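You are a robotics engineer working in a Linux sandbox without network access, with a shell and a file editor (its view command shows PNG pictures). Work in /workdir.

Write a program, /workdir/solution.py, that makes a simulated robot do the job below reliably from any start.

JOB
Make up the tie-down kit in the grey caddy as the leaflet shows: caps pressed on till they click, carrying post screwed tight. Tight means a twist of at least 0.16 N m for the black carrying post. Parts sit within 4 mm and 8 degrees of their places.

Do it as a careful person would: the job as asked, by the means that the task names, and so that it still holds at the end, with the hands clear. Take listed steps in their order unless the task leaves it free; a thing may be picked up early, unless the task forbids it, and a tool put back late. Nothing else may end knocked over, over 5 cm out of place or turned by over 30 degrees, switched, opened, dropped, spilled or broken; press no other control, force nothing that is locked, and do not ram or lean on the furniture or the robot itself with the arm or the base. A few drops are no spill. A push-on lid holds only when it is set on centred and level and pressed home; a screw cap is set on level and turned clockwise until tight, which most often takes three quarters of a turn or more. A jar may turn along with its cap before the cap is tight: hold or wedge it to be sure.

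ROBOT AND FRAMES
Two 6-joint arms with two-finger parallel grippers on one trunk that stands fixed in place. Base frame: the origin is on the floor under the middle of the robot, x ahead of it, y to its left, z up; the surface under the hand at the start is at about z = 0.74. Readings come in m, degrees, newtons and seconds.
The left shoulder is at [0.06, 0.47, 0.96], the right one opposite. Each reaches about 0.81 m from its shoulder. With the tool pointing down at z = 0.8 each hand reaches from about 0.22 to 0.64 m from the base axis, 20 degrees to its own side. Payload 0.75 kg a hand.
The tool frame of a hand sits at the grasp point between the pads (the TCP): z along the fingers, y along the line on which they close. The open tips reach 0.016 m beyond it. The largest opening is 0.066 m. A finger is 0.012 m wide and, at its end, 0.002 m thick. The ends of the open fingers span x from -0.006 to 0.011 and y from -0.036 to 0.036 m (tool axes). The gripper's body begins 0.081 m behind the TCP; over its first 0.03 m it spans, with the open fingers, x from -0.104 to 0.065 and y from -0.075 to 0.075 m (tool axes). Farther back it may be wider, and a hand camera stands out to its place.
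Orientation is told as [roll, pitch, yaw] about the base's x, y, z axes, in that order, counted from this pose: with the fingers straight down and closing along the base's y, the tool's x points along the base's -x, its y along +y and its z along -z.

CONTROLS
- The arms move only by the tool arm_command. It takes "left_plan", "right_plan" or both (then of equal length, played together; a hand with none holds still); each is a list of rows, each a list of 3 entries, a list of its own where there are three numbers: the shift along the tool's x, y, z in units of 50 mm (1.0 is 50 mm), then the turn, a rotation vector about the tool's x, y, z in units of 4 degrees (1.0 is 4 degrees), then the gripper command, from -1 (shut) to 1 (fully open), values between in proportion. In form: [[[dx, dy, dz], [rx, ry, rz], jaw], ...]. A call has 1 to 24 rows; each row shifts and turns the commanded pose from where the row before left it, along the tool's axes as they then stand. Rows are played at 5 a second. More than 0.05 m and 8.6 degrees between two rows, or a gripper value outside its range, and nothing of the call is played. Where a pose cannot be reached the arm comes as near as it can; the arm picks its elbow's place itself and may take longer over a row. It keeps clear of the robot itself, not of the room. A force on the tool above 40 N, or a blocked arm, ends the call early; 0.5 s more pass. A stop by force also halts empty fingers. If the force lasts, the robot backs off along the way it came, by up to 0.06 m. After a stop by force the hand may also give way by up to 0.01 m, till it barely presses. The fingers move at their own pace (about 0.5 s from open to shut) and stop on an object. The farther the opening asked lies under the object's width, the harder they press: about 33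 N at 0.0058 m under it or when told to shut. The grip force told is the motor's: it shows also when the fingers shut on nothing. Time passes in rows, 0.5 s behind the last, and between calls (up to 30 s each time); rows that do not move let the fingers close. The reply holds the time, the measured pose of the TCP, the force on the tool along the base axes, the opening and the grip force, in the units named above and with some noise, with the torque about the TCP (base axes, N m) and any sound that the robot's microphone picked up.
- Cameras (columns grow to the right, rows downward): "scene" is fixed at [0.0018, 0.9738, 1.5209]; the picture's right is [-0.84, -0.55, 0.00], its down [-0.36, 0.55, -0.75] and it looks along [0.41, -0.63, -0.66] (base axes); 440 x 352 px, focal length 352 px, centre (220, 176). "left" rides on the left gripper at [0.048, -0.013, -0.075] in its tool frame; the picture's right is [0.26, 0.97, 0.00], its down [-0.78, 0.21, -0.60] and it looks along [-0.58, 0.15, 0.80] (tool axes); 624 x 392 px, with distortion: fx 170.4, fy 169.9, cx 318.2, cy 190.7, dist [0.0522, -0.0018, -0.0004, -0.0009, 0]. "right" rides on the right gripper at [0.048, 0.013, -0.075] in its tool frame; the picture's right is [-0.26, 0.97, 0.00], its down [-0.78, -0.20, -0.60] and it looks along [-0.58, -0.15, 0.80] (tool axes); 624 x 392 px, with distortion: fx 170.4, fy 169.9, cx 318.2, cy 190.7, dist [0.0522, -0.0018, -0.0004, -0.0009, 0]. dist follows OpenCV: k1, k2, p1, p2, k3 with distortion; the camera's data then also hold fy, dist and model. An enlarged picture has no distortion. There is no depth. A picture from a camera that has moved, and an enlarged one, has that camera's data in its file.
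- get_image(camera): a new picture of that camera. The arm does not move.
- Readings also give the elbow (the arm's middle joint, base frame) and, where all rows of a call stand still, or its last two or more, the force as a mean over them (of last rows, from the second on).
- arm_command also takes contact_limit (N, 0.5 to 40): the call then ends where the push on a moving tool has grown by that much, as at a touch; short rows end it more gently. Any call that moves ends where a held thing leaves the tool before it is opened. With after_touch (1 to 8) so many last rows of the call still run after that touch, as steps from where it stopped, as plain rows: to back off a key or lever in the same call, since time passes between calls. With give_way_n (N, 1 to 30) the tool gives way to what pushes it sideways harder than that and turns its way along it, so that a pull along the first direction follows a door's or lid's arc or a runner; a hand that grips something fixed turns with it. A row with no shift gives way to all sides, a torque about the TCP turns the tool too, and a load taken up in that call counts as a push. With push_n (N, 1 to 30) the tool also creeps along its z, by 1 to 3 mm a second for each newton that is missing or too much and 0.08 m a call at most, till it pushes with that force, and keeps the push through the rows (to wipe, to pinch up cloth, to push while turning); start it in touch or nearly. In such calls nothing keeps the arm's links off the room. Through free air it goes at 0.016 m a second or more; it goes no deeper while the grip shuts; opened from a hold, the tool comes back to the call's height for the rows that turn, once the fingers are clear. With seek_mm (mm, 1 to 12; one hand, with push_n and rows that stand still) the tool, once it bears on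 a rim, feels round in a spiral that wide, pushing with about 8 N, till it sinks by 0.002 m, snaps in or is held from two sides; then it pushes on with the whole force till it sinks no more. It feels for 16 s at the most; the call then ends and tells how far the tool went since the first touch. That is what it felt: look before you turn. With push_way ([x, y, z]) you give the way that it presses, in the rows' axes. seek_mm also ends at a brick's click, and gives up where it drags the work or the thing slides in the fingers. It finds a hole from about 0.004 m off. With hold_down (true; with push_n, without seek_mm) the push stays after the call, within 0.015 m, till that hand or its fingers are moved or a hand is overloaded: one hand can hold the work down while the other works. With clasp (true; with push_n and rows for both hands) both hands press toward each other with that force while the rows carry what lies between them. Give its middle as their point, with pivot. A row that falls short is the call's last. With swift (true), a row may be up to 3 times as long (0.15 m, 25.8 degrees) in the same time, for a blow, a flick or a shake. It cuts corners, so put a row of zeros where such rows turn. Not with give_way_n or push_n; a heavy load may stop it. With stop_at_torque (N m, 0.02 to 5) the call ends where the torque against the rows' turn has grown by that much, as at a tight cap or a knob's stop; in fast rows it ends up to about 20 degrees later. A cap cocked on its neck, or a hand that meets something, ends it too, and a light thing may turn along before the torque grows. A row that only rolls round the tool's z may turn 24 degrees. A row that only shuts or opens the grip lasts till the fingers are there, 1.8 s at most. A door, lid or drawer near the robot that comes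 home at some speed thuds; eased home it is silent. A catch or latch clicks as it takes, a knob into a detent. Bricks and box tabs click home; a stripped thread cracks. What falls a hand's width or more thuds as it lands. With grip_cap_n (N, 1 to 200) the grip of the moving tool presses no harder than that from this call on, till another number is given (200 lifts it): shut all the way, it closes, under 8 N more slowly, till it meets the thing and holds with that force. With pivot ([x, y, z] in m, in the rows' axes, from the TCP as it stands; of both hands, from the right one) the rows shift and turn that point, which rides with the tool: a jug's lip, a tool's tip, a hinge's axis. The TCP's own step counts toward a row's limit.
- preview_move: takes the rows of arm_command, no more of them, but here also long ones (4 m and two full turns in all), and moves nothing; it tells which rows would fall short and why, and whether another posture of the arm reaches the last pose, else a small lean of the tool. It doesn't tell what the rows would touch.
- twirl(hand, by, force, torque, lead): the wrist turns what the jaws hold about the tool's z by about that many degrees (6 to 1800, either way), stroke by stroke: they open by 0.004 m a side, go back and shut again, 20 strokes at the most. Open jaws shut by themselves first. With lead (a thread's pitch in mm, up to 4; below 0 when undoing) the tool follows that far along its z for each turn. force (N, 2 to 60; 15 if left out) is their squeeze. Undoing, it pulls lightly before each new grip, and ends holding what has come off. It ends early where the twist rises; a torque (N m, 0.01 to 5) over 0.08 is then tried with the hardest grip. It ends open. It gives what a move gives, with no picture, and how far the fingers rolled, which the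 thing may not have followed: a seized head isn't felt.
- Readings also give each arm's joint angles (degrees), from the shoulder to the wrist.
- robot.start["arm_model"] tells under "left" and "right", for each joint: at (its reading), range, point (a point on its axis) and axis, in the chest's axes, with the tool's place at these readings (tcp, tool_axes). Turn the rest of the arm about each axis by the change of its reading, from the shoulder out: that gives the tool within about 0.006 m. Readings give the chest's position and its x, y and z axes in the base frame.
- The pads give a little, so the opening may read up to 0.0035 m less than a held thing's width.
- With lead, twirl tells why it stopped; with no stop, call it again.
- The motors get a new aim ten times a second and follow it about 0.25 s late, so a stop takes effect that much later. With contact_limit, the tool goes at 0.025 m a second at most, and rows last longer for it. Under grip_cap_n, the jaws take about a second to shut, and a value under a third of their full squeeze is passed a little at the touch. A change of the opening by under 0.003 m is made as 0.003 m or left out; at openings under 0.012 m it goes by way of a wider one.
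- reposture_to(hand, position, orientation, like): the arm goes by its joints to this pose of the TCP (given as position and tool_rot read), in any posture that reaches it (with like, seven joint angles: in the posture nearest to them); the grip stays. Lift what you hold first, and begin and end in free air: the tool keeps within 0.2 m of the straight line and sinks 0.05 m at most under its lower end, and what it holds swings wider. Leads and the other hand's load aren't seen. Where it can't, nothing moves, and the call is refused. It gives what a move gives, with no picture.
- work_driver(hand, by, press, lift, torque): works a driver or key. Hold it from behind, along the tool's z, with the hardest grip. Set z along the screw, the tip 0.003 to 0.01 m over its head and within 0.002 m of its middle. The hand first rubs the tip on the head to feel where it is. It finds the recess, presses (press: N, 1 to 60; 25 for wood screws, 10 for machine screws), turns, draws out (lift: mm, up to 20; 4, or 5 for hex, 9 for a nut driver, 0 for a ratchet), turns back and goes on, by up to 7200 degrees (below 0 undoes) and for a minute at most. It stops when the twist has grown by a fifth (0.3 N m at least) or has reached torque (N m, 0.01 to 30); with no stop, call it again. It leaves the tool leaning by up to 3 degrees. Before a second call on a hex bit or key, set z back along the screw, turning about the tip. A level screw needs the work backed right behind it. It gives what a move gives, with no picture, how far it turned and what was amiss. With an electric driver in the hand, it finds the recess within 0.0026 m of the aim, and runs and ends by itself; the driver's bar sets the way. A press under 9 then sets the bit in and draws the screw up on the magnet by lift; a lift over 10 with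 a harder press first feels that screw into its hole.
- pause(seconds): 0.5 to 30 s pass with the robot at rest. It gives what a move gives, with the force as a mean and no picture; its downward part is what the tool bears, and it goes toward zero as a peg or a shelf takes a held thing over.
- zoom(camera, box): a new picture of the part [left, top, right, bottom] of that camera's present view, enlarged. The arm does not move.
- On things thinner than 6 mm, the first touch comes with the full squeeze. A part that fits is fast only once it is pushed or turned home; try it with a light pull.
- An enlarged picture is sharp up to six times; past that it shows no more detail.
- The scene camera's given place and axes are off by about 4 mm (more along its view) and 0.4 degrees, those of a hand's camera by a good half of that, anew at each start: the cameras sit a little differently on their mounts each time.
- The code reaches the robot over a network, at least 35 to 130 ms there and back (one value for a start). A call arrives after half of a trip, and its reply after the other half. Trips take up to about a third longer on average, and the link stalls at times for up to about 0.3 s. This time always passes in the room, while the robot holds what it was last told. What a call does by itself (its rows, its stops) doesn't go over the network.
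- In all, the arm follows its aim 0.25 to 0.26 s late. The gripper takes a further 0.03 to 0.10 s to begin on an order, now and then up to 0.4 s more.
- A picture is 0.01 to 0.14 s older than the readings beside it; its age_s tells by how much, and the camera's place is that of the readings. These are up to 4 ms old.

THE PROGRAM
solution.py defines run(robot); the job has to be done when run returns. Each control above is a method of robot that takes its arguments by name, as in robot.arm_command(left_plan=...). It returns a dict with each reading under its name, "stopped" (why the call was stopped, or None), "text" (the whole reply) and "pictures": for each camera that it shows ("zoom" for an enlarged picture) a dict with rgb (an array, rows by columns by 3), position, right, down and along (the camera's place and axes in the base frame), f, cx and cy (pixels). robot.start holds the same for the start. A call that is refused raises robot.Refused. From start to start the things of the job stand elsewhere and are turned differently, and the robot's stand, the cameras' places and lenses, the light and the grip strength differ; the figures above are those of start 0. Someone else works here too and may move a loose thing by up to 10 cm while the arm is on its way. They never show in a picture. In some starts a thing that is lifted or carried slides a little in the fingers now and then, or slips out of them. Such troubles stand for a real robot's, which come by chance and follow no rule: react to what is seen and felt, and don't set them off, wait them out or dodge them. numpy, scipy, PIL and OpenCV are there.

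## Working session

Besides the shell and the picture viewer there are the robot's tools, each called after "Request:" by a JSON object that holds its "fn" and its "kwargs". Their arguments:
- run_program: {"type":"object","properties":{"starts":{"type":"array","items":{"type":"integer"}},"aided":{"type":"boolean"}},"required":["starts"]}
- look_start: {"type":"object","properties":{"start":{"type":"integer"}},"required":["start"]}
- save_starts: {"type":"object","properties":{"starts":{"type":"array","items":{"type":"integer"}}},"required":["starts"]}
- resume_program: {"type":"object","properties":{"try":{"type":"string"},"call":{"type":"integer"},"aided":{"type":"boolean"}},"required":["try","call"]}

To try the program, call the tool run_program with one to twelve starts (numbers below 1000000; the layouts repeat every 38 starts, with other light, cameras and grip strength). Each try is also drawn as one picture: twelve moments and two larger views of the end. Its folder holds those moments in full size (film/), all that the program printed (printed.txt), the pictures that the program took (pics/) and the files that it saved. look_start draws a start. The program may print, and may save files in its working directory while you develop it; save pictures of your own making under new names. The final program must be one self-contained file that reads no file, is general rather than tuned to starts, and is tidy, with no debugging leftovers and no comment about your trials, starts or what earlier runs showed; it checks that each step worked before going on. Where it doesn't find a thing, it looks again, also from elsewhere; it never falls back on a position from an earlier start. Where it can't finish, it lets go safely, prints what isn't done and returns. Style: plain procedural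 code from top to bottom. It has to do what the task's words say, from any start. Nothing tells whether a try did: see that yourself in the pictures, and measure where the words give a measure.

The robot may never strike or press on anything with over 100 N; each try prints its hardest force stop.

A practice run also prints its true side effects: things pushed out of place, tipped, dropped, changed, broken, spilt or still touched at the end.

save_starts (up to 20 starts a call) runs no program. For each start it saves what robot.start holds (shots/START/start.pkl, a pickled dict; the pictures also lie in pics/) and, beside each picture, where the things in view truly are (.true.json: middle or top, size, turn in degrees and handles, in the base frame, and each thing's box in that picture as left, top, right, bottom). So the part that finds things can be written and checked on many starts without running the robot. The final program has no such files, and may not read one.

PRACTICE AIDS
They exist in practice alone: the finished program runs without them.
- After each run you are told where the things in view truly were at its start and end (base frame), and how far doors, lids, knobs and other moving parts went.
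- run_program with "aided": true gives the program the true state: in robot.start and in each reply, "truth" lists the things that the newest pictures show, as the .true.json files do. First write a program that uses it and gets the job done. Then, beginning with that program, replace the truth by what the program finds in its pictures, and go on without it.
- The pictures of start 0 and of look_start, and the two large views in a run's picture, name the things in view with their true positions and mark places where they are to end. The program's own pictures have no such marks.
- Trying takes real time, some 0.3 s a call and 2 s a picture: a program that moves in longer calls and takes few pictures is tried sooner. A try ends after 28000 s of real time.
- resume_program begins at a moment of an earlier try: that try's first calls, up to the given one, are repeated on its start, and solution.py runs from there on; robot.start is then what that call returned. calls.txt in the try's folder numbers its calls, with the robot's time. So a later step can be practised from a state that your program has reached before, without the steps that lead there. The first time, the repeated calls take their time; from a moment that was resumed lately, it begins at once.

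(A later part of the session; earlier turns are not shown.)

```bash
cd /workdir && cat src/30_vision* src/40_arm*
```

```text
# ---------------------------------------------------------------- fitting a shape to a picture

def pixels(pic, X):
    """Where points given in the camera's frame show in the picture."""
    return X[..., :2] / np.maximum(X[..., 2:], 0.002) * pic["f"] + [pic["cx"] - 0.5, pic["cy"] - 0.5]


def sample(image, u):
    """The image's values at an array of places."""
    places = u.reshape(-1, u.shape[-2], 2).astype(np.float32)
    values = cv2.remap(image, places[..., 0], places[..., 1], cv2.INTER_LINEAR, borderMode=cv2.BORDER_REPLICATE)
    return values.reshape(u.shape[:-1] + image.shape[2:])


def tone(kind, rgb):
    """A number for each colour that is higher on a thing of this kind than around it, by about 1."""
    r, g, b = np.moveaxis(np.log(rgb + 12), -1, 0)
    if kind in ("caddy", "buckle"):
        return (r + g + b) * 2.0
    if kind in ("hook", "cap"):
        return (r - g) * 2.5
    if kind == "blue":
        return (b - r) * 3.0
    if kind == "yellow":
        return (r - b) * 2.0
    return -g * 2.5


def paint(pic, mask, solids, T):
    """Adds the shadow that solids at the pose T (camera frame) throw in the picture to a mask."""
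    for solid in solids:
        X = apply(T, solid)
        if X[:, 2].max() > 0.01:
            hull = cv2.convexHull(np.clip(pixels(pic, X), -8000, 8000).astype(np.float32))
            cv2.fillConvexPoly(mask, np.round(hull * 8).astype(np.int32), 1, shift=3)
    return mask


def grown(mask, by):
    return cv2.dilate(mask, cv2.getStructuringElement(cv2.MORPH_ELLIPSE, (2 * by + 1, 2 * by + 1)))


def outline(pic, solids, T, step):
    """Points on the outline of the solids as the camera sees them, and their outward normals."""
    points, normals, hulls = [], [], []
    for solid in solids:
        X = apply(T, solid)
        u = pixels(pic, X)
        a = cv2.convexHull(u.astype(np.float32), returnPoints=False)[:, 0]
        b = np.roll(a, -1)
        length = norm(u[b] - u[a], axis=1) + 1e-9
        n = (u[b] - u[a])[:, ::-1] * [1, -1] / length[:, None]
        hulls.append((n, (n * u[a]).sum(1)))
        run = np.r_[0, np.cumsum(length)]
        at = np.arange(step / 2, min(run[-1], 4000), step)
        e = np.searchsorted(run, at) - 1
        t = (at - run[e]) / length[e]
        t = t * X[a[e], 2] / (t * X[a[e], 2] + (1 - t) * X[b[e], 2])
        points.append(solid[a[e]] + (solid[b[e]] - solid[a[e]]) * t[:, None])
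        normals.append(n[e])
    points, normals = np.vstack(points), np.vstack(normals)
    beside = pixels(pic, apply(T, points)) + 1.5 * normals
    free = np.all([(beside @ n.T - c).max(1) > 0 for n, c in hulls], 0)
    return points[free], normals[free]


def edges(pic, shape, T, cover):
    """The edge points of a shape that are in plain view: model points, pixels and normals."""
    if isinstance(shape, tuple):
        sight = inv(T)[:3, 3] - shape[0]
        points, ways, _ = (array[(sight * shape[2]).sum(1) > 0.2 * norm(sight, axis=1)] for array in shape)
        u = pixels(pic, apply(T, points))
        n = (pixels(pic, apply(T, points + ways * 1e-4)) - u)[:, ::-1] * [-1, 1]
        n /= norm(n, axis=1)[:, None] + 1e-12
    else:
        points, n = outline(pic, shape, T, 3.0)
        u = pixels(pic, apply(T, points))
    rows, columns = cover.shape
    ok = (u > 3).all(1) & (u < [columns - 4, rows - 4]).all(1) & (apply(T, points)[:, 2] > 0.02)
    ok[ok] = cover[tuple(np.round(u[ok, ::-1]).astype(int).T)] == 0
    return points[ok], u[ok], n[ok]


def edge_peaks(pic, kind, u, n, reach):
    """Along each normal, the offsets that were tried and how much each looks like this kind's edge."""
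    s = np.arange(-reach - 2, reach + 2.01, 0.5)
    colour = sample(pic["smooth"], u[:, None] + n[:, None] * s[:, None])
    slope = norm(colour[:, 2:] - colour[:, :-2], axis=2)
    before, here, after = slope[:, 2:-4], slope[:, 3:-3], slope[:, 4:-2]
    level = tone(kind, colour)
    contrast = np.clip(level[:, 1:-7] - level[:, 7:-1], 0, 1)
    peak = (here >= before) & (here > after) & (contrast > 0.2)
    between = 0.25 * (after - before) / np.maximum(2 * here - before - after, 1e-6)
    return s[4:-4] + np.clip(between, -0.25, 0.25), contrast * peak * np.minimum(here / 12, 1)


def fit(pic, kind, T, cover, sigma, reaches=(6, 4, 2.5, 2), frame=np.eye(4), shape=None):
    """Refines a pose (camera frame) on the picture's edges.

    sigma says how far the pose may stray, along and about the axes of frame (model frame).
    Returns the pose, the share of the visible edge that was found, and the information matrix.
    """
    shape = shape or MARKS.get(kind) or SOLIDS[kind]
    start, bias = T, 0.0
    prior = np.zeros((7, 7))
    prior[:6, :6] = adjoint(inv(frame)) / sigma[:, None]
    prior[6, 6] = 1 / 0.3
    for reach in reaches:
        points, u, n = edges(pic, shape, T, cover)
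        if len(points) < 15:
            return T, 0.0, np.zeros((6, 6))
        s, strength = edge_peaks(pic, kind, u, n, reach)
        pull = 0.3 * min(1, np.sqrt(150 / len(points))) * 2 / max(reach, 2) / 0.3
        for width in reach * np.array([0.7, 0.5, 0.35, 0.3]):
            X = apply(T, points)
            miss = s - ((pixels(pic, X) - u) * n).sum(1)[:, None] - bias
            share = strength * np.exp(-0.5 * (miss / width) ** 2)
            weight = share.sum(1) / (share.sum(1) + 0.25) * strength.max(1)
            error = (share * miss).sum(1) / (share.sum(1) + 1e-9)
            g = np.c_[n, -(n * X[:, :2]).sum(1) / X[:, 2]] * (pic["f"] / X[:, 2:]) @ T[:3, :3]
            J = np.c_[g, np.cross(points, g), np.ones(len(g))]
            info = J.T @ (J * (weight * pull ** 2)[:, None])
            strayed = np.r_[offset(start, T), bias]
            d = np.linalg.solve(info + prior.T @ prior, J.T @ (error * weight) * pull ** 2 - prior.T @ prior @ strayed)
            T, bias = T @ nudge(d[:6]), bias + d[6]
    found = np.minimum(1, 2 * (strength * (np.abs(miss) < 1)).max(1)).mean()
    return T, found, info[:6, :6]


def scan(pic, kind, poses, cover, reach, shape=None):
    """Slides each pose's edges over the picture; returns the best pose, turned about the camera to its place."""
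    shape = shape or MARKS.get(kind) or SOLIDS[kind]
    level = cv2.GaussianBlur(tone(kind, pic["smooth"]), (0, 0), 1.5)
    slopes = np.dstack(np.gradient(level)[::-1]) * (cover == 0)[..., None]
    slopes = cv2.copyMakeBorder(slopes.astype(np.float32), 1, 1, 1, 1, cv2.BORDER_CONSTANT)
    steps = np.arange(-reach, reach + 0.1, 1.5)
    moves = np.stack(np.meshgrid(steps, steps), -1).reshape(-1, 2)
    best, best_score = poses[0], -np.inf
    for T in poses:
        points, u, n = edges(pic, shape, T, cover)
        if len(u) < 15:
            continue
        u, n = u[::len(u) // 200 + 1], n[::len(u) // 200 + 1]
        scores = np.clip(-(sample(slopes, u + 1 + moves[:, None]) * n).sum(2), -0.1, 0.15).sum(1) / (len(u) + 10)
        if scores.max() > best_score:
            best_score = scores.max()
            here, there = rays(pic, u.mean(0)), rays(pic, u.mean(0) + moves[scores.argmax()])
            best = nudge(np.r_[0, 0, 0, np.cross(here, there) / norm(here) / norm(there)]) @ T
    return best


def rays(pic, u):
    """The lines of sight through pixels, in the camera's frame."""
    xy = (u + 0.5 - [pic["cx"], pic["cy"]]) / pic["f"]
    return np.concatenate([xy, np.ones(xy.shape[:-1] + (1,))], -1)


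# ---------------------------------------------------------------- the arms

UPPER_ARM, FOREARM, HAND = np.hypot(0.3, 0.05955), 0.3, 0.1997
CRANK = np.arctan2(0.05955, 0.3)
LIMITS = np.array([[-150, 150], [-60, 68], [26, 168], [-80, 80], [10, 123], [-172, 172]]) * DEG
LAG_GAIN = np.array([0.1, 0.3, 0.1, 0.1, 0.25, 0.1])
OPEN = 0.066

cell = {}
arms = {hand: {} for hand in HANDS}


class Trouble(Exception):
    """A step has failed; it may be tried again."""


def shoulder(hand):
    return np.array([0.06, 0.47 * SIDE[hand], 0.96])


def forward(hand, q):
    """The tool's pose, as the motors read it, for joint angles."""
    q = np.moveaxis(q, -1, 0)
    return (shift(*shoulder(hand)) @ spin(2, q[0]) @ spin(1, q[1] + CRANK) @ shift(0, 0, UPPER_ARM)
            @ spin(1, q[2] - CRANK) @ shift(0, 0, FOREARM) @ spin(2, q[3]) @ spin(1, q[4]) @ spin(2, q[5])
            @ shift(0, 0, HAND))


def backward(hand, T):
    """The joint angles for one or many poses; out of reach, the elbow comes out straight."""
    x, y, z = np.moveaxis(T[..., :3, 3] - HAND * T[..., :3, 2] - shoulder(hand), -1, 0)
    waist, far, slope = np.arctan2(y, x), np.sqrt(x * x + y * y + z * z), np.arctan2(np.hypot(x, y), z)
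    upper = slope - np.arccos(np.clip((UPPER_ARM ** 2 + far ** 2 - FOREARM ** 2) / (2 * UPPER_ARM * far), -1, 1))
    fore = slope + np.arccos(np.clip((FOREARM ** 2 + far ** 2 - UPPER_ARM ** 2) / (2 * FOREARM * far), -1, 1))
    M = spin(1, -fore) @ spin(2, -waist) @ T
    return np.stack([waist, upper - CRANK, fore - upper + CRANK, np.arctan2(M[..., 1, 2], M[..., 0, 2]),
                     np.arccos(np.clip(M[..., 2, 2], -1, 1)), np.arctan2(M[..., 2, 1], -M[..., 2, 0])], -1)


def true_tool(hand, q, errors=None):
    """Where the tool truly is. An arm's errors are a shift of its base, six joint offsets and a tool offset."""
    e = arms[hand]["errors"] if errors is None else errors
    return shift(*e[:3]) @ forward(hand, q + e[3:9]) @ nudge(e[9:])


def joints_for(hand, T):
    e = arms[hand]["errors"]
    return backward(hand, shift(*-e[:3]) @ T @ inv(nudge(e[9:]))) - e[3:9]


def tool(hand):
    return true_tool(hand, arms[hand]["q"])


def leeway(q):
    """The angle by which the joints keep within their limits."""
    return np.minimum(q - LIMITS[:, 0], LIMITS[:, 1] - q).min(-1)


def take_readings(reply):
    cell["heard"] += reply.get("heard", "")
    for hand in HANDS:
        if hand + "_position" in reply:
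            T = shift(*reply[hand + "_position"])
            T[:3, :3] = Rotation.from_euler("xyz", reply[hand + "_tool_rot"], degrees=True).as_matrix()
            arms[hand].update(q=backward(hand, T @ DOWN), gap=reply[hand + "_finger_gap"])
    return reply


def resync(hand):
    """Commands the pose that the arm has, so that the command is known again."""
    q = arms[hand]["q"]
    T = forward(hand, q)
    like = np.insert(q * [-SIDE[hand], 1, 1, -SIDE[hand], 1, -SIDE[hand]], 2, 0) / DEG
    angles = Rotation.from_matrix((T @ DOWN)[:3, :3]).as_euler("xyz", degrees=True)
    take_readings(cell["robot"].reposture_to(hand=hand, position=list(T[:3, 3]), orientation=list(angles), like=list(like)))
    arms[hand]["aim"] = q


def lag(hand, q):
    """Reading minus command for joints that come to rest after a move backward (row 0) and forward (row 1)."""
    reach = norm(apply(forward(hand, q), np.array([0, 0, -0.1]))[:2] - shoulder(hand)[:2])
    usual = [[0.15, 0.3 + 4.9 * reach, 0.75, 0.1, 0.25, 0.2], [-0.15, 1.55 * reach - 0.45, -0.1, -0.05, -0.2, -0.2]]
    return np.array(usual) * DEG + arms[hand]["lag"]


def follow(hand, path, gap=None, **options):
    """Leads the joints through a list of angles, with each command ahead by what friction and weight take off it.

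    Returns whether the end was reached; only a touch under contact_limit may end it sooner without Trouble.
    """
    arm = arms[hand]
    arm["asked"] = arm["asked"] if gap is None else gap
    jaw = float(np.clip(2 * arm["asked"] / OPEN - 1, -1, 1))
    start = reached = arm["q"]
    rows, ways = [], np.zeros(6, int)
    for q in path:
        moving = np.abs(q - reached) > 0.06 * DEG
        ways = np.where(moving, q > reached, ways)
        reached = np.where(moving, q, reached)
        aim = np.where(reached != start, q - lag(hand, q)[ways, range(6)], arm["aim"])
        whole = offset(forward(hand, arm["aim"]), forward(hand, aim))
        pieces = int(max(norm(whole[:3]) / 0.048, norm(whole[3:]) / (8.3 * DEG))) + 1
        poses = forward(hand, np.linspace(arm["aim"], aim, pieces + 1))
        for step in map(offset, poses, poses[1:]):
            rows.append([list(step[:3] / 0.05), list(step[3:] / (4 * DEG)), jaw])
        arm["aim"] = aim
    for first in range(0, len(rows), 24):
        stopped = take_readings(cell["robot"].arm_command(**{hand + "_plan": rows[first:first + 24]}, **options))["stopped"]
        if stopped:
            resync(hand)
            if "contact_limit" in options and "left the tool" not in stopped:
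                return False
            raise Trouble(f"the {hand} arm was {stopped}")
    surprise = arm["q"] - arm["aim"] - lag(hand, arm["q"])[ways, range(6)]
    if not options:
        arm["lag"][ways, range(6)] += LAG_GAIN * np.clip(surprise, -0.5 * DEG, 0.5 * DEG) * (reached != start)
    return True


def eased(length):
    """Fractions of a way that takes this many rows at full speed, with a soft start and a soft end."""
    n = int(length * 1.3) + 2
    speed = np.minimum(1, np.minimum(np.arange(n) + 1, (n - np.arange(n) - 0.6) * 0.7) / 2)
    return np.cumsum(speed) / speed.sum()


def line(hand, A, B, step=0.03):
    """Joint angles along the straight way between two poses of the tool."""
    d = offset(A, B)
    fractions = eased(max(norm(d[:3]) / step, norm(d[3:]) / (7 * DEG)))
    return list(joints_for(hand, np.array([A @ nudge(d * t) for t in fractions])))


def sweep(hand, a, b):
    """Joint angles along the even way between two postures."""
    far = norm(forward(hand, a)[:3, 3] - forward(hand, b)[:3, 3])
    return [a + (b - a) * t for t in eased(max(far / 0.035, np.abs(b - a).max() / (7.5 * DEG)))]


def move(hand, goal, gap=None, step=0.03, **options):
    return follow(hand, line(hand, tool(hand), goal, step), gap, **options)


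def align(hand, goal, within):
    """Moves to a pose a little lower, and puts the tool right again while the readings show it too far aside."""
    move(hand, goal, step=0.008)
    for _ in range(2):
        if apart(tool(hand), goal) > within:
            move(hand, raised(goal, min(0, tool(hand)[2, 3] - goal[2, 3]) - 0.5 * MM))


def lower(hand, goal):
    """Goes straight down to a pose, or till something bears the tool."""
    for _ in range(8):
        before = tool(hand)[2, 3] - goal[2, 3]
        move(hand, raised(goal, max(0, before - 0.02)), step=0.005, contact_limit=12)
        after = tool(hand)[2, 3] - goal[2, 3]
        if after < 1.5 * MM or after > before - 2 * MM:
            break


def stay(hand, rows=1, gap=None):
    """Lets the arm come to rest, or the fingers move."""
    follow(hand, [arms[hand]["q"]] * rows, gap)
```

```bash
cd /workdir && cat src/50_see*
```

```text
# ---------------------------------------------------------------- pictures, the caddy and the arms' errors

GRID = 0.004
ORIGIN = np.array([0.0, -0.8])
PLACES = np.stack(np.meshgrid(np.arange(250), np.arange(500), indexing="ij"), -1) * GRID + ORIGIN
ERROR_SPREAD = np.r_[np.array([2, 2, 3]) * MM, np.array([0.5, 1, 1, 2, 2, 4]) * DEG, spread(1.5, 0.8)]
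SLOTS = {"left": np.r_[0:15, 30:33], "right": np.r_[15:33]}

loose = []
seated = []


def given_pose(pic):
    T = shift(*pic["position"])
    T[:3, :3] = Rotation.from_matrix(np.stack([pic["right"], pic["down"], pic["along"]], 1)).as_matrix()
    return T


def look(hand, point=None, zoom=1.0):
    """A picture without distortion from a hand's camera, enlarged round a point of the room."""
    arm = arms[hand]
    half = np.array(arm["lens"]["rgb"].shape[1::-1]) / 2
    middle = half
    if point is not None:
        X = apply(inv(tool(hand) @ arm["mount"]), np.asarray(point))
        middle = pixels(arm["lens"], X * [1, 1, 1 / (1 + 0.05 * (X[0] ** 2 + X[1] ** 2) / X[2] ** 2)])
    middle = np.clip(middle, half / zoom, 2 * half - half / zoom)
    box = [int(round(v)) for v in np.r_[middle - half / zoom, middle + half / zoom]]
    pic = dict(cell["robot"].zoom(camera=hand, box=box)["pictures"]["zoom"], hand=hand, gap=arm["gap"], load=arm["load"])
    pic["q"] = arm["q"] = backward(hand, given_pose(pic) @ inv(arm["given mount"]))
    pic["smooth"] = cv2.GaussianBlur(pic["rgb"].astype(np.float32), (0, 0), 0.7)
    return pic


def camera(pic):
    return true_tool(pic["hand"], pic["q"]) @ arms[pic["hand"]]["mount"]


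def blank(pic):
    return np.zeros(pic["rgb"].shape[:2], np.uint8)


def hidden(pic, things=(), with_load=True):
    """What the hand's fingers and their load hide, and these things, each given as (kind, pose in the room)."""
    hand, view = inv(arms[pic["hand"]]["mount"]), inv(camera(pic))
    mask = paint(pic, blank(pic), finger_solids(pic["gap"]), hand)
    if with_load and pic["load"]:
        paint(pic, mask, SOLIDS[pic["load"]["kind"]], hand @ pic["load"]["held"])
    for kind, pose in things:
        paint(pic, mask, SOLIDS[kind], view @ pose)
    return grown(mask, 2 + int(pic["f"] / 130))


def screened(pic, kind, T):
    """What the fingers and the things on the map of heights hide of a part at the pose T (camera frame)."""
    C, mask = camera(pic), blank(pic)
    points, u, _ = edges(pic, MARKS.get(kind) or SOLIDS[kind], T, mask)
    X = apply(C @ T, points)[:, None]
    sight = X + (C[:3, 3] - X) * np.linspace(0.03, 0.8, 80)[:, None]
    behind = (sight[..., 2] - TABLE < height_at("heights", sight) - 2 * MM).any(1)
    mask[tuple(np.round(u[behind, ::-1]).astype(int).T)] = 1
    return grown(mask, 7) | hidden(pic, with_load=False)


def in_caddy(caddy):
    return [(kind, caddy @ seat) for kind, seat in seated]


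def colours(pic):
    """Masks of the mat and of what may be each kind of part, by their colours against the mat's."""
    if "colours" not in pic:
        r, g, b = np.moveaxis(np.log((pic["smooth"] + 8) / (arms[pic["hand"]]["mat"] + 8)), -1, 0)
        red, blue = r - g, b - g
        mat = (np.abs(red) < 0.1) & (np.abs(blue) < 0.1) & (g > -0.75)
        plain = ~mat & (np.abs(red - 0.15) < 0.25) & (np.abs(blue - 0.1) < 0.25)
        dark = plain & (g < -0.55)
        pic["colours"] = {"mat": mat, "buckle": plain, "guard": dark, "post": dark, "black": plain & (g < -1.15), "blue": blue > 0.42,
                          "hook": (red > 0.5) & (blue > -0.18), "cap": (red > 0.6) & (blue <= -0.18),
                          "yellow": (red > 0.15) & (red <= 0.6) & (blue < -0.4)}
    return pic["colours"]


def mat_colour(pics):
    rgb = np.vstack([pic["smooth"][::3, ::3].reshape(-1, 3) for pic in pics])
    return np.median(rgb[(rgb[:, 1] > 1.1 * rgb[:, 0]) & (rgb[:, 1] > 1.03 * rgb[:, 2]) & (rgb[:, 1] > 50)], 0)


def lifted(pic, mask, points):
    """A picture's mask at points of the room; 0 outside the view."""
    X = apply(inv(camera(pic)), points)
    u = np.clip(pixels(pic, X), -10, 2000).astype(np.float32)
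    return cv2.remap(mask.astype(np.float32), u[..., 0], u[..., 1], cv2.INTER_LINEAR) * (X[..., 2] > 0.01)


def on_table(pic, u, height=0.0):
    C = camera(pic)
    ray = rays(pic, np.asarray(u, float)) @ C[:3, :3].T
    return C[:3, 3] + ray * (TABLE + height - C[2, 3]) / np.minimum(ray[..., 2:], -0.01)


def mat_votes(pics):
    """For each place of the table's plane: how many pictures show it, and how many show bare mat there."""
    points = np.dstack([PLACES, np.full(PLACES.shape[:2], TABLE)])
    shown, bare = np.zeros((2,) + PLACES.shape[:2], np.float32)
    for pic in pics:
        clear = hidden(pic) == 0
        shown += lifted(pic, clear, points)
        bare += lifted(pic, clear & colours(pic)["mat"], points)
    return shown, bare


def calibrate_fingers(pics):
    """Moves the camera's place on its hand to where the fingertips show in these pictures."""
    arm = arms[pics[0]["hand"]]
    moves = []
    for pic in pics:
        solids, T = finger_solids(pic["gap"]), inv(arm["given mount"])
        cover = grown(paint(pic, blank(pic), solids[2:], T), int(pic["f"] / 12))
        T, found, _ = fit(pic, "finger", T, cover, spread(2.5, 0.05), (12, 8, 5, 3, 2), shape=solids[:2])
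        if found > 0.5:
            moves.append(inv(T)[:3, 3] - arm["given mount"][:3, 3])
    if moves:
        arm["mount"] = shift(*np.median(moves, 0)) @ arm["given mount"]


def caddy_pose():
    x, y, yaw = cell["state"][30:]
    return flat(x, y, TABLE, yaw)


def doubt_caddy(mm, degrees):
    cell["covariance"][30:, 30:] += np.diag([mm * MM, mm * MM, degrees * DEG]) ** 2


def expected_caddy(pic, x):
    """The caddy in the camera's frame for a guess of this arm's errors and of the caddy's place, and its slopes."""
    def pose(v):
        return inv(true_tool(pic["hand"], pic["q"], v[:15]) @ arms[pic["hand"]]["mount"]) @ flat(v[15], v[16], TABLE, v[17])
    T = pose(x)
    return T, np.array([offset(T, pose(x + step)) for step in np.eye(18) * 1e-5]).T / 1e-5


def learn(pic, T, info):
    """A Kalman step on the arms' errors and the caddy's place. A sighting that doesn't agree is turned down."""
    slots, start, P = SLOTS[pic["hand"]], cell["state"], cell["covariance"]
    noise = adjoint(inv(T)) * spread(0.6, 0.2)
    noise = noise @ noise.T + 2 * inv(info + np.diag(spread(50, 10) ** -2))
    x = start
    for _ in range(3):
        expected, H = expected_caddy(pic, x[slots])
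        miss = offset(expected, T) + H @ (x - start)[slots]
        S = H @ P[np.ix_(slots, slots)] @ H.T + noise
        gain = P[:, slots] @ H.T @ inv(S)
        x = start + gain @ miss
    if miss @ inv(S) @ miss > 40:
        return False
    cell["state"][:], cell["covariance"] = x, P - gain @ S @ gain.T
    return True


def sight_caddy(pic, pose, rough, things=()):
    """Fits the caddy near a pose of the room; returns it in the camera's frame, the share found and the information."""
    view = inv(camera(pic))
    cover = hidden(pic, in_caddy(pose) + list(things))
    about_lens = shift(*inv(view @ pose)[:3, 3])
    if not rough:
        sigma = np.r_[4 * MM, 4 * MM, 1.2 * MM, 0.35 * DEG, 0.35 * DEG, 1.5 * DEG]
        return fit(pic, "caddy", view @ pose, cover, sigma, (10, 6, 4, 2.5, 2), about_lens)
    poses = [view @ pose @ spin(2, turn * DEG) for turn in range(-8, 9, 2)]
    T = scan(pic, "caddy", poses, cover, 0.035 * pic["f"] / norm((view @ pose)[:3, 3]))
    return fit(pic, "caddy", T, cover, spread(20, 4), (12, 8, 6, 4, 2.5, 2))


def locate_caddy(pics):
    """Searches wide pictures for a patch of the caddy's size with mat round it, and fits the caddy there."""
    shown, bare = mat_votes(pics)
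    filled = (shown - 2 * bare) / (shown + 0.2)
    best = (-np.inf,)
    for yaw in np.arange(0, 180, 4) * DEG:
        spots = np.abs((np.indices((111, 111)).transpose(1, 2, 0) - 55) * GRID @ spin(2, yaw)[:2, :2])
        beyond = (spots - [0.162, 0.102]).max(2)
        inside, rim = (beyond < 0) & (beyond > -0.04), (beyond > 0.006) & (beyond < 0.03)
        scores = cv2.filter2D(filled, -1, (inside / inside.sum() - rim / rim.sum()).astype(np.float32),
                              borderType=cv2.BORDER_CONSTANT)
        best = max(best, (scores.max(), *PLACES.reshape(-1, 2)[scores.argmax()], yaw))
    _, x, y, yaw = best
    options = []
    for pose in (flat(x, y, TABLE, yaw), flat(x, y, TABLE, yaw + np.pi)):
        shares = [lifted(pic, hidden(pic) == 0, apply(pose, MARKS["caddy"][0])[None]).mean() for pic in pics]
        sightings = [(pics[n], *sight_caddy(pics[n], pose, True)) for n in np.argsort(shares)[::-1][:2] if shares[n] > 0.35]
        options.append((sum(s[2] for s in sightings), pose, sightings))
    _, pose, sightings = max(options, key=lambda option: option[0])
    good = [s for s in sightings if s[2] > 0.45]
    if not good:
        return False
    cell["state"][30:] = x, y, np.arctan2(pose[1, 0], pose[0, 0])
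    doubt_caddy(40, 10)
    return any([learn(pic, T, info) for pic, T, _, info in good])


# ---------------------------------------------------------------- loose parts

def recognise(pic, place, kinds):
    """Matches outlines against the colours near a place of the table; returns the best score, kind and pose."""
    C = camera(pic)
    ahead = (place - C[:3, 3]) / norm(place - C[:3, 3])
    V = C @ nudge(np.r_[0, 0, 0, Rotation.align_vectors([C[:3, :3].T @ ahead], [[0, 0, 1]])[0].as_rotvec()])
    wide = {"f": norm(place - C[:3, 3]) / (1.5 * MM), "cx": 65, "cy": 65}
    narrow = dict(wide, cx=45, cy=45)
    points = apply(V, rays(wide, np.indices((130, 130))[::-1].transpose(1, 2, 0)))
    best = (0.0, None, None)
    for kind in kinds:
        own = lifted(pic, colours(pic)[kind] & pic["clear"], points)
        beside = own
        if kind in PLAIN:
            beside = lifted(pic, ~colours(pic)["mat"] & pic["clear"], points)
        if kind == "buckle":
            own = own - 0.4 * lifted(pic, colours(pic)["black"] & pic["clear"], points)
        for rest in RESTS[kind]:
            is_round = kind in ROUND + ("post",) and rest[2, 2] > 0.9
            for yaw in [0] if is_round else np.arange(0, 180 if kind == "buckle" else 360, 10) * DEG:
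                pose = flat(place[0], place[1], TABLE, yaw) @ rest
                body = paint(narrow, np.zeros((90, 90), np.uint8), SOLIDS[kind], inv(V) @ pose)
                rim = grown(body, 4) - grown(body, 1)
                scores = (cv2.matchTemplate(own, body / np.float32(body.sum()), cv2.TM_CCORR)
                          - cv2.matchTemplate(beside, rim / np.float32(rim.sum()), cv2.TM_CCORR))
                if scores.max() > best[0]:
                    row, column = np.unravel_index(scores.argmax(), scores.shape)
                    ray = V[:3, :3] @ rays(narrow, np.array([column, row]) + 24.5)
                    there = C[:3, 3] + ray * (place[2] - C[2, 3]) / ray[2]
                    best = (scores.max(), kind, shift(*there - place) @ pose)
    return best


def centre(kind, pose):
    points = np.vstack(SOLIDS[kind])
    return apply(pose, (points.min(0) + points.max(0)) / 2)


def parts_in(pic):
    """The loose parts that a picture shows on the table."""
    caddy = caddy_pose()
    pic["clear"] = hidden(pic, [("caddy", caddy)] + in_caddy(caddy)) == 0
    lens, found = camera(pic)[:3, 3], []
    for kinds in (["hook"], ["blue"], ["yellow"], ["cap"], PLAIN):
        for _ in range(2):
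            rest = colours(pic)[kinds[0]] & pic["clear"]
            rest = rest & (hidden(pic, [(part["kind"], part["pose"]) for part in found]) == 0)
            rest = cv2.morphologyEx(rest.astype(np.uint8), cv2.MORPH_OPEN, np.ones((2, 2), np.uint8))
            before = len(found)
            for stats, middle in list(zip(*cv2.connectedComponentsWithStats(rest)[2:]))[1:]:
                place = on_table(pic, middle, 0.012)
                depth = (place - lens) @ camera(pic)[:3, 2]
                grain = depth / pic["f"] * np.sqrt(depth / norm(place - lens))
                if not (2e-4 < stats[4] * grain ** 2 < 8e-3 and grain < 0.003 and map_value("table", place)):
                    continue
                score, kind, pose = recognise(pic, place, kinds)
                if score > 0.55 and all(norm(centre(kind, pose) - centre(p["kind"], p["pose"])) > 0.02 for p in found):
                    found.append({"kind": kind, "pose": pose, "score": score - 60 * grain})
            if len(found) == before:
                break
    return found


def forget(part):
    loose[:] = [other for other in loose if other is not part]


def note_parts(pic):
    """Adds what a picture shows to the list of loose parts, and strikes out those where it shows bare mat."""
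    found = parts_in(pic)
    for part in list(loose):
        middle = centre(part["kind"], part["pose"])
        points = np.vstack([apply(part["pose"], solid).mean(0) for solid in SOLIDS[part["kind"]]] + [middle])
        points = points[:, None] + (np.indices((3, 3, 1)).reshape(3, -1).T - [1, 1, 0]) * 4 * MM
        if lifted(pic, colours(pic)["mat"] & pic["clear"], points).mean() > 0.95 and norm(middle - camera(pic)[:3, 3]) < 0.45:
            forget(part)
    for part in found:
        rivals = [other for other in loose
                  if norm(centre(other["kind"], other["pose"]) - centre(part["kind"], part["pose"])) < 0.033]
        if all(part["score"] > other["score"] for other in rivals):
            for other in rivals:
                forget(other)
            loose.append(part)


def lever_first(pic, T):
    """Whether a buckle fitted at T lies the other way round: its slot's end differs in colour from the lever."""
    ends = []
    for y in (0, 15, -15):
        points = np.array([[(x, y + along, 12) for x in range(-8, 9, 2)] for along in range(-4, 5)]) * MM
        r, g, b = np.log(sample(pic["smooth"], pixels(pic, apply(T, points))).reshape(-1, 3).T + 8)
        ends.append(np.stack([3 * (r - g), 3 * (b - g), g], 1))
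    lever = np.median(ends[0], 0)
    return norm(ends[1] - lever, axis=1).mean() < norm(ends[2] - lever, axis=1).mean()


def laid_flat(kind, pose):
    """The nearest pose in which the part rests on the table."""
    rest = max(RESTS[kind], key=lambda rest: rest[2, :3] @ pose[2, :3])
    turn = (pose @ inv(rest))[:2, :2]
    level = flat(0, 0, TABLE, np.arctan2(turn[1, 0] - turn[0, 1], turn[0, 0] + turn[1, 1])) @ rest
    return shift(*(centre(kind, pose) - centre(kind, level))[:2], 0) @ level


def inspect(hand, part):
    """A loose part's pose as this hand finds it in a close picture; None if it isn't where it was."""
    kind, place = part["kind"], centre(part["kind"], part["pose"])
    pic = look(hand, place, 1.9)
    pic["clear"] = hidden(pic, [("caddy", caddy_pose())]) == 0
    score, _, pose = recognise(pic, place, [kind])
    if score < 0.35 or kind in PLAIN and score < recognise(pic, place, PLAIN)[0] - 0.08:
        return None
    view, cover = inv(camera(pic)), hidden(pic)
    level = inv(pose) @ shift(*centre(kind, pose))
    sigma = np.r_[5 * MM, 5 * MM, 1.5 * MM, 0.5 * DEG, 0.5 * DEG, 8 * DEG]
    T, found, _ = fit(pic, kind, view @ pose, cover, sigma, (10, 7, 4, 2.5, 2), level)
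    if kind == "buckle" and lever_first(pic, T):
        T, found, _ = fit(pic, kind, T @ spin(2, np.pi), cover, sigma, (6, 4, 2.5, 2), level)
    part.update(pose=laid_flat(kind, camera(pic) @ T), score=score)
    return camera(pic) @ T if found > 0.4 else None


def map_value(name, points):
    index = np.clip(np.round((points[..., :2] - ORIGIN) / GRID).astype(int), 0, np.array(PLACES.shape[:2]) - 1)
    return cell[name][index[..., 0], index[..., 1]]


def map_table(pics):
    """The table is the hull of the bare mat; what stands on it, or beyond it, is in the hands' way."""
    bare = cv2.morphologyEx((mat_votes(pics)[1] > 0.8).astype(np.uint8), cv2.MORPH_OPEN, np.ones((3, 3), np.uint8))
    _, labels, stats, _ = cv2.connectedComponentsWithStats(bare)
    cell["bare"] = (stats[labels, 4] > 300) & (labels > 0)
    hull = cv2.convexHull(cv2.findNonZero(cell["bare"].astype(np.uint8)))
    cell["table"] = cv2.fillConvexPoly(np.zeros_like(bare), hull, 1)
```

```bash
cd /workdir && cat src/60_plan* src/70_do*
```

```text
# ---------------------------------------------------------------- room for the hands, and the choice of grasps

PINCH = np.array([3, 0, 12]) * MM
TIP = np.array([[-4, 0, 16], [10, 0, 16]]) * MM
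TILTS = (0, 10, 20, 28, 35, 42, 49, 56)
BLOCKED = 100.0


def grasps(x, y, z, toe, yaws, width, cost=0.0, tilts=TILTS):
    """Ways to pinch a point of a part, with the fingertips no lower than toe; the tool leans about the closing line."""
    found = []
    for yaw in yaws:
        for tilt in sorted({sign * tilt for tilt in tilts for sign in (-1, 1)}):
            G = flat(x * MM, y * MM, z * MM, yaw * DEG) @ spin(1, tilt * DEG) @ DOWN @ shift(*-PINCH)
            found.append({"pose": raised(G, max(0, toe * MM - apply(G, TIP)[:, 2].min())), "width": width * MM, "cost": cost})
    return found


GRASPS = {
    "buckle": (grasps(0, -2, 7, 2.5, (90, -90), 34)
               + grasps(12, 0, 6, 2, (0, 180), 46, 2.0) + grasps(-12, 0, 6, 2, (0, 180), 46, 2.0)),
    "hook": (grasps(-5, -4.2, 4, 0.7, (-28, 152), 8) + grasps(-11, -1, 4, 0.7, (-28, 152), 8, 0.1)
             + grasps(25.5, 0, 4, 0.7, (0, 180, 18, 198), 44, 1.2) + grasps(-34, 0, 4, 0.7, (15, 195, 45, 225), 28, 1.8)),
    "blue": grasps(0, 0, 11, 5, (0,), 54),
    "yellow": grasps(0, 0, 11, 5, (0,), 54),
    "cap": grasps(0, 0, 7, 2.5, (0,), 30),
    "guard": (grasps(-4, 19, 33, 26, (180,), 4) + grasps(19, -4, 33, 26, (-90,), 4)
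              + grasps(-4, 19, 33, 26, (0,), 4, 1.2) + grasps(19, -4, 33, 26, (90,), 4, 1.2)),
    "post": grasps(0, 0, 89, 0, (0,), 37, 0.0, TILTS + (63, 70)),
}
TURNS = {kind: spin(2, np.arange(0, 360, 15 if kind in ROUND + ("post",) else 360) * DEG) for kind in KINDS}


def wide_gap(width):
    return np.minimum(OPEN, width + 13 * MM)


def easy_gap(width):
    return np.maximum(width + 5 * MM, 14 * MM)


def hand_outline():
    """Points on the underside of a shut hand, in the tool frame, and which way each moves as the fingers open."""
    fingers = [(x, side * y, 16 - back, side)
               for back in (0, 4, 8, 13, 19, 26, 34, 43, 58, 84) for side in (-1, 1)
               for x in np.linspace(max(-22, -4 - 0.31 * back), min(27, 10 + 0.25 * back), 4)
               for y in (min(0.09 * back, 5), min(27, 2 + 0.43 * back))]
    body = [(x, y, z, 0) for x0, x1, half, z in ((-22, 22, 75, -81), (35, 65, 28, -74), (-104, -40, 36, -100), (-104, -104, 36, -150))
            for x in np.linspace(x0, x1, 5) for y in np.linspace(-half, half, half // 6)]
    points = np.unique(np.array(fingers + body), axis=0)
    return points[:, :3] * MM, points[:, 3:] * [0, 0.5, 0]


HAND_POINTS, OPENING = hand_outline()


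def draw_heights(skip=None):
    """Maps, to the millimetre, how high the known things stand, and how deep each place lies in unknown ground."""
    caddy = caddy_pose()
    pieces = [(apply(pose, solid), 1) for kind, pose in [("caddy", caddy)] + in_caddy(caddy) for solid in SOLIDS[kind]]
    pieces += [(apply(part["pose"], np.vstack(SOLIDS[part["kind"]])), 7) for part in loose if part is not skip]
    heights = np.zeros((1000, 2000), np.float32)
    for points, margin in sorted(pieces, key=lambda piece: piece[0][:, 2].max()):
        hull = cv2.convexHull(np.round((points[:, :2] - ORIGIN) / MM)[:, ::-1].astype(np.int32))
        cv2.fillConvexPoly(heights, hull, points[:, 2].max() - TABLE)
        cv2.polylines(heights, [hull], True, points[:, 2].max() - TABLE, margin)
    heights[:175] = 0.095
    cell["heights"] = heights
    cell["near"] = cv2.dilate(heights, cv2.getStructuringElement(cv2.MORPH_ELLIPSE, (9, 9)))
    cell["around"] = cv2.dilate(heights, np.ones((37, 37), np.uint8))
    cell["unknown"] = cv2.distanceTransform((~cell["bare"]).astype(np.uint8), cv2.DIST_L2, 3) * GRID


def height_at(name, points):
    index = np.clip(np.round((points[..., :2] - ORIGIN) / MM).astype(int), 0, [999, 1999])
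    return cell[name][index[..., 0], index[..., 1]]


def placed(poses, points):
    return points @ np.swapaxes(poses[..., :3, :3], -1, -2) + poses[..., None, :3, 3]


def overhang(X):
    """A cost for reaching over ground that was never seen bare; the robot's own side of the table is known."""
    depth = map_value("unknown", X) * (X[..., 0] > 0.24)
    slack = np.clip((X[..., 2] - TABLE - 0.07) * 0.3, 0, None) + 0.005
    return (np.clip(depth - slack, 0, None).max(-1) / 0.02) ** 1.5


def costs(hand, poses, gap):
    """How awkward it is to have the tool in each of these poses, with the fingers so far apart."""
    q = joints_for(hand, poses)
    room = np.minimum(leeway(q), leeway(joints_for(hand, raised(poses, 0.06))))
    ok = (room > 0) & (np.abs(poses[..., 2, 1]) < 0.12) & (poses[..., 2, 2] < -0.25)
    X = placed(poses[ok], HAND_POINTS + OPENING * np.broadcast_to(gap, ok.shape)[ok][:, None, None])
    body = HAND_POINTS[:, 2] < -0.05
    over = X[..., 2] - TABLE - body * 0.006
    result = np.full(ok.shape, BLOCKED)
    result[ok] = (BLOCKED * (over < height_at("heights", X) - 0.0005).any(-1)
                  + np.minimum((over < height_at("near", X) - 0.003).sum(-1) * 0.2, 1.5)
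                  + 0.5 * (over < height_at("around", X) + 0.005)[:, body].any(-1)
                  + overhang(X) + (np.arccos(np.clip(-poses[ok][:, 2, 2], -1, 1)) / (35 * DEG)) ** 2
                  + np.clip(1 - room[ok] / (20 * DEG), 0, 1) ** 2 * 1.5 + 0.05 * q[ok][:, 5] ** 2)
    return result


def grasp_costs(kind, poses, gap):
    """The costs by pose of the part, hand, grasp and turn of a round part."""
    held, width, cost = (np.array([[grasp[key]] for grasp in GRASPS[kind]]) for key in ("pose", "width", "cost"))
    tools = np.array(poses)[:, None, None] @ TURNS[kind] @ held
    return np.stack([costs(hand, tools, gap(width)) + cost / 2 for hand in HANDS], 1)


def free_spots():
    """Bare places of the table, well spread, where a part may be set down in between."""
    taken = ~cell["bare"] | (cell["near"][::4, ::4] > 0)
    room = cv2.distanceTransform((~taken).astype(np.uint8), cv2.DIST_L2, 5) * GRID
    worth = np.minimum(room, 0.085) * (room > 0.052) * (PLACES[..., 0] < 0.62) - 0.03 * np.abs(PLACES[..., 1])
    spots = []
    while len(spots) < 16 and worth.max() > 0:
        spots.append(PLACES.reshape(-1, 2)[worth.argmax()])
        worth[norm(PLACES - spots[-1], axis=2) < 0.05 + 0.25 * abs(spots[-1][1])] = 0
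    return spots


def plan(part, seat):
    """The next leg of a part's way to its seat: the cost of the whole way, the hand, the tool's pose on the part
    and the part's pose on the table at the end of this leg (None where it goes straight to its seat)."""
    kind = part["kind"]
    draw_heights(skip=part)
    take = grasp_costs(kind, [part["pose"]], wide_gap)[0]
    finish = grasp_costs(kind, [caddy_pose() @ seat], easy_gap)[0].min(-1)
    if kind == "post":
        finish = finish * 4 + BLOCKED * np.array([grasp["pose"][2, 2] > -0.8 for grasp in GRASPS[kind]])
    onward, stop = finish, None
    if (take.min(-1) + finish).min() > 3:
        yaws = np.arange(0, 360, 360 if kind in ROUND else 20) * DEG
        stops = [flat(x, y, TABLE, yaw) @ rest for x, y in free_spots() for rest in RESTS[kind]
                 for yaw in (yaws[:1] if kind == "post" and rest[2, 2] > 0.9 else yaws)]
        if stops:
            there = grasp_costs(kind, stops, wide_gap).min(-1)
            via = np.full_like(finish, BLOCKED)
            for _ in range(2):
                ways = there + (there + np.minimum(finish, via)).min((1, 2), keepdims=True) + 2.5
                via = ways.min(0)
            if (take.min(-1) + via).min() < (take.min(-1) + finish).min():
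                onward, stop = via, ways.argmin(0)
    total = take + onward[..., None]
    h, g, t = np.unravel_index(total.argmin(), total.shape)
    grasp = dict(GRASPS[kind][g], pose=TURNS[kind][t] @ GRASPS[kind][g]["pose"])
    return total.min(), HANDS[h], grasp, None if stop is None else stops[stop[h, g]]

# ---------------------------------------------------------------- getting about and looking round

VIEWS = {"left": ((-25, 0.28, 10), (0, 0.3, 10), (0, 0.5, 20), (-25, 0.52, 20), (-50, 0.55, 15), (-60, 0.35, 10)),
         "right": ((-20, 0.3, 10), (-20, 0.5, 20), (-42, 0.55, 20), (-60, 0.55, 20), (-55, 0.35, 10))}


def posture(hand, outward, radius, tilt, z=1.0):
    """A pose of the tool in its arm's plane; outward and tilt are in degrees."""
    x, y, _ = shoulder(hand)
    return flat(x, y, z, outward * SIDE[hand] * DEG) @ shift(radius, 0, 0) @ spin(1, -tilt * DEG) @ DOWN


def within_limits(q):
    return np.clip(q, LIMITS[:, 0], LIMITS[:, 1])


def swing(hand, goal, gap=None):
    """Goes by the joints to a pose high above the table, from another one."""
    arms[hand]["parked"] = False
    follow(hand, sweep(hand, arms[hand]["q"], joints_for(hand, goal)), gap)


def travel(hand, goal, gap=None):
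    """Lifts the hand and its load over all that stands in the way, and brings it down at the goal."""
    arm = arms[hand]
    points = HAND_POINTS + OPENING * max(arm["gap"], gap or 0)
    if arm["load"]:
        points = np.vstack([points, apply(arm["load"]["held"], np.vstack(SOLIDS[arm["load"]["kind"]])[::3])])
    start, routes = tool(hand), []
    for height in (0.03, 0.06, 0.09, 0.12, 0.16, 0.22):
        ends = [raised(T, max(0, TABLE + height - apply(T, points)[:, 2].min())) for T in (start, goal)]
        a, b = (within_limits(joints_for(hand, T)) for T in ends)
        t = np.linspace(0, 1, 25)[:, None]
        for tuck in (0, 12 * DEG, 24 * DEG):
            bend = np.array([0, -1, 1.1, 0, -0.1, 0]) * tuck
            X = placed(true_tool(hand, a + (b - a) * t + bend * np.sin(np.pi * t)), points)
            close = (X[..., 2] - TABLE < height_at("around", X) + 0.015).any(-1)
            routes.append((5 * close.sum() + 4 * overhang(X).mean() + 3 * height + tuck, len(routes), ends, a, b, bend))
    _, _, ends, a, b, bend = min(routes)
    across = sweep(hand, a, b)
    across = [q + bend * np.sin(np.pi * norm(q - a) / (norm(b - a) + 1e-9)) for q in across]
    up, down = (line(hand, A, B) if norm(A - B) > 2 * MM else [] for A, B in ((start, ends[0]), (ends[1], goal)))
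    arm["parked"] = False
    follow(hand, within_limits(np.array(up + across + down)), gap)


def park(hand):
    if not arms[hand]["parked"]:
        (travel if "heights" in cell else swing)(hand, posture(hand, -5, 0.25, 0, 1.03))
        arms[hand]["parked"] = True


def clear_way_for(hand):
    park(HANDS[1 - HANDS.index(hand)])


def look_round(hand):
    """Wide pictures from high above this hand's half of the table."""
    clear_way_for(hand)
    pics = []
    for view in VIEWS[hand]:
        (travel if "heights" in cell else swing)(hand, posture(hand, *view), OPEN)
        stay(hand)
        pics.append(look(hand))
        if "mat" not in arms[hand]:
            arms[hand]["tips"].append(look(hand, tool(hand)[:3, 3], 2.2))
    if "mat" not in arms[hand]:
        arms[hand]["mat"] = mat_colour(pics)
        calibrate_fingers(arms[hand]["tips"])
    return pics


def learn_from(pic):
    if lifted(pic, hidden(pic) == 0, apply(caddy_pose(), MARKS["caddy"][0])[None]).mean() > 0.3:
        T, found, info = sight_caddy(pic, caddy_pose(), True)
        return found > 0.45 and learn(pic, T, info)
    return False


def calibrate(hand):
    """Looks at the caddy from postures like those of the work, to learn how far off this arm's readings are."""
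    clear_way_for(hand)
    middle = caddy_pose()[:3, 3]
    x, y = middle[:2] - shoulder(hand)[:2]
    for aside, short, tilt, roll, z in ((0, 0.1, 0, 0, 0.9), (8, 0.04, 10, 70, 0.88), (-8, 0.04, 10, -70, 0.88),
                                        (0, 0.12, 30, 0, 0.88), (0, 0.16, 15, 0, 0.87)):
        outward = (np.arctan2(y, x) / DEG - aside) * SIDE[hand]
        radius = min(np.hypot(x, y) - short, 0.55 + 0.0033 * tilt)
        goal = posture(hand, outward, radius, tilt, z) @ spin(2, roll * DEG)
        if costs(hand, goal[None], OPEN)[0] < 5:
            travel(hand, goal)
            stay(hand)
            learn_from(look(hand, middle, 1.3))


def survey():
    """Finds the caddy, the loose parts and the bare table."""
    pics = look_round("right") + look_round("left")
    if not locate_caddy(pics):
        raise Trouble("the caddy wasn't found")
    for pic in pics:
        learn_from(pic)
    for hand in HANDS:
        if not arms[hand].get("calibrated"):
            map_table(pics)
            draw_heights()
            calibrate(hand)
            arms[hand]["calibrated"] = True
    map_table(pics)
    loose.clear()
    for pic in pics:
        note_parts(pic)
    for kind, pose in [("caddy", caddy_pose())] + [(part["kind"], part["pose"]) for part in loose]:
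        clear_ground(kind, pose)


def clear_ground(kind, pose):
    """Ground that a known thing covers or hides isn't unknown."""
    hull = cv2.convexHull(np.round((apply(pose, np.vstack(SOLIDS[kind]))[:, :2] - ORIGIN) / GRID)[:, ::-1].astype(np.int32))
    cell["bare"] |= (grown(cv2.fillConvexPoly(np.zeros_like(cell["table"]), hull, 1), 5) & cell["table"]) > 0


def look_near(hand, place):
    """Two wide pictures from above a place of the table, with the hand turned differently."""
    clear_way_for(hand)
    x, y = place[:2] - shoulder(hand)[:2]
    far, pics = np.hypot(x, y), []
    for short, roll in ((0.1, -35), (0.03, 35)):
        radius = np.clip(far - short, 0.22, 0.56)
        tilt = np.clip((far - 0.45) * 100, 0, 25)
        travel(hand, posture(hand, np.arctan2(y, x) / DEG * SIDE[hand], radius, tilt, 0.93) @ spin(2, roll * DEG),
               None if arms[hand]["load"] else OPEN)
        stay(hand)
        pics.append(look(hand))
    return pics


def find_caddy(hand):
    """Finds the caddy again after it has been moved."""
    before = caddy_pose()
    if not locate_caddy(look_near(hand, before[:3, 3])):
        raise Trouble("the caddy wasn't found")
    clear_ground("caddy", caddy_pose())
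    draw_heights()
```

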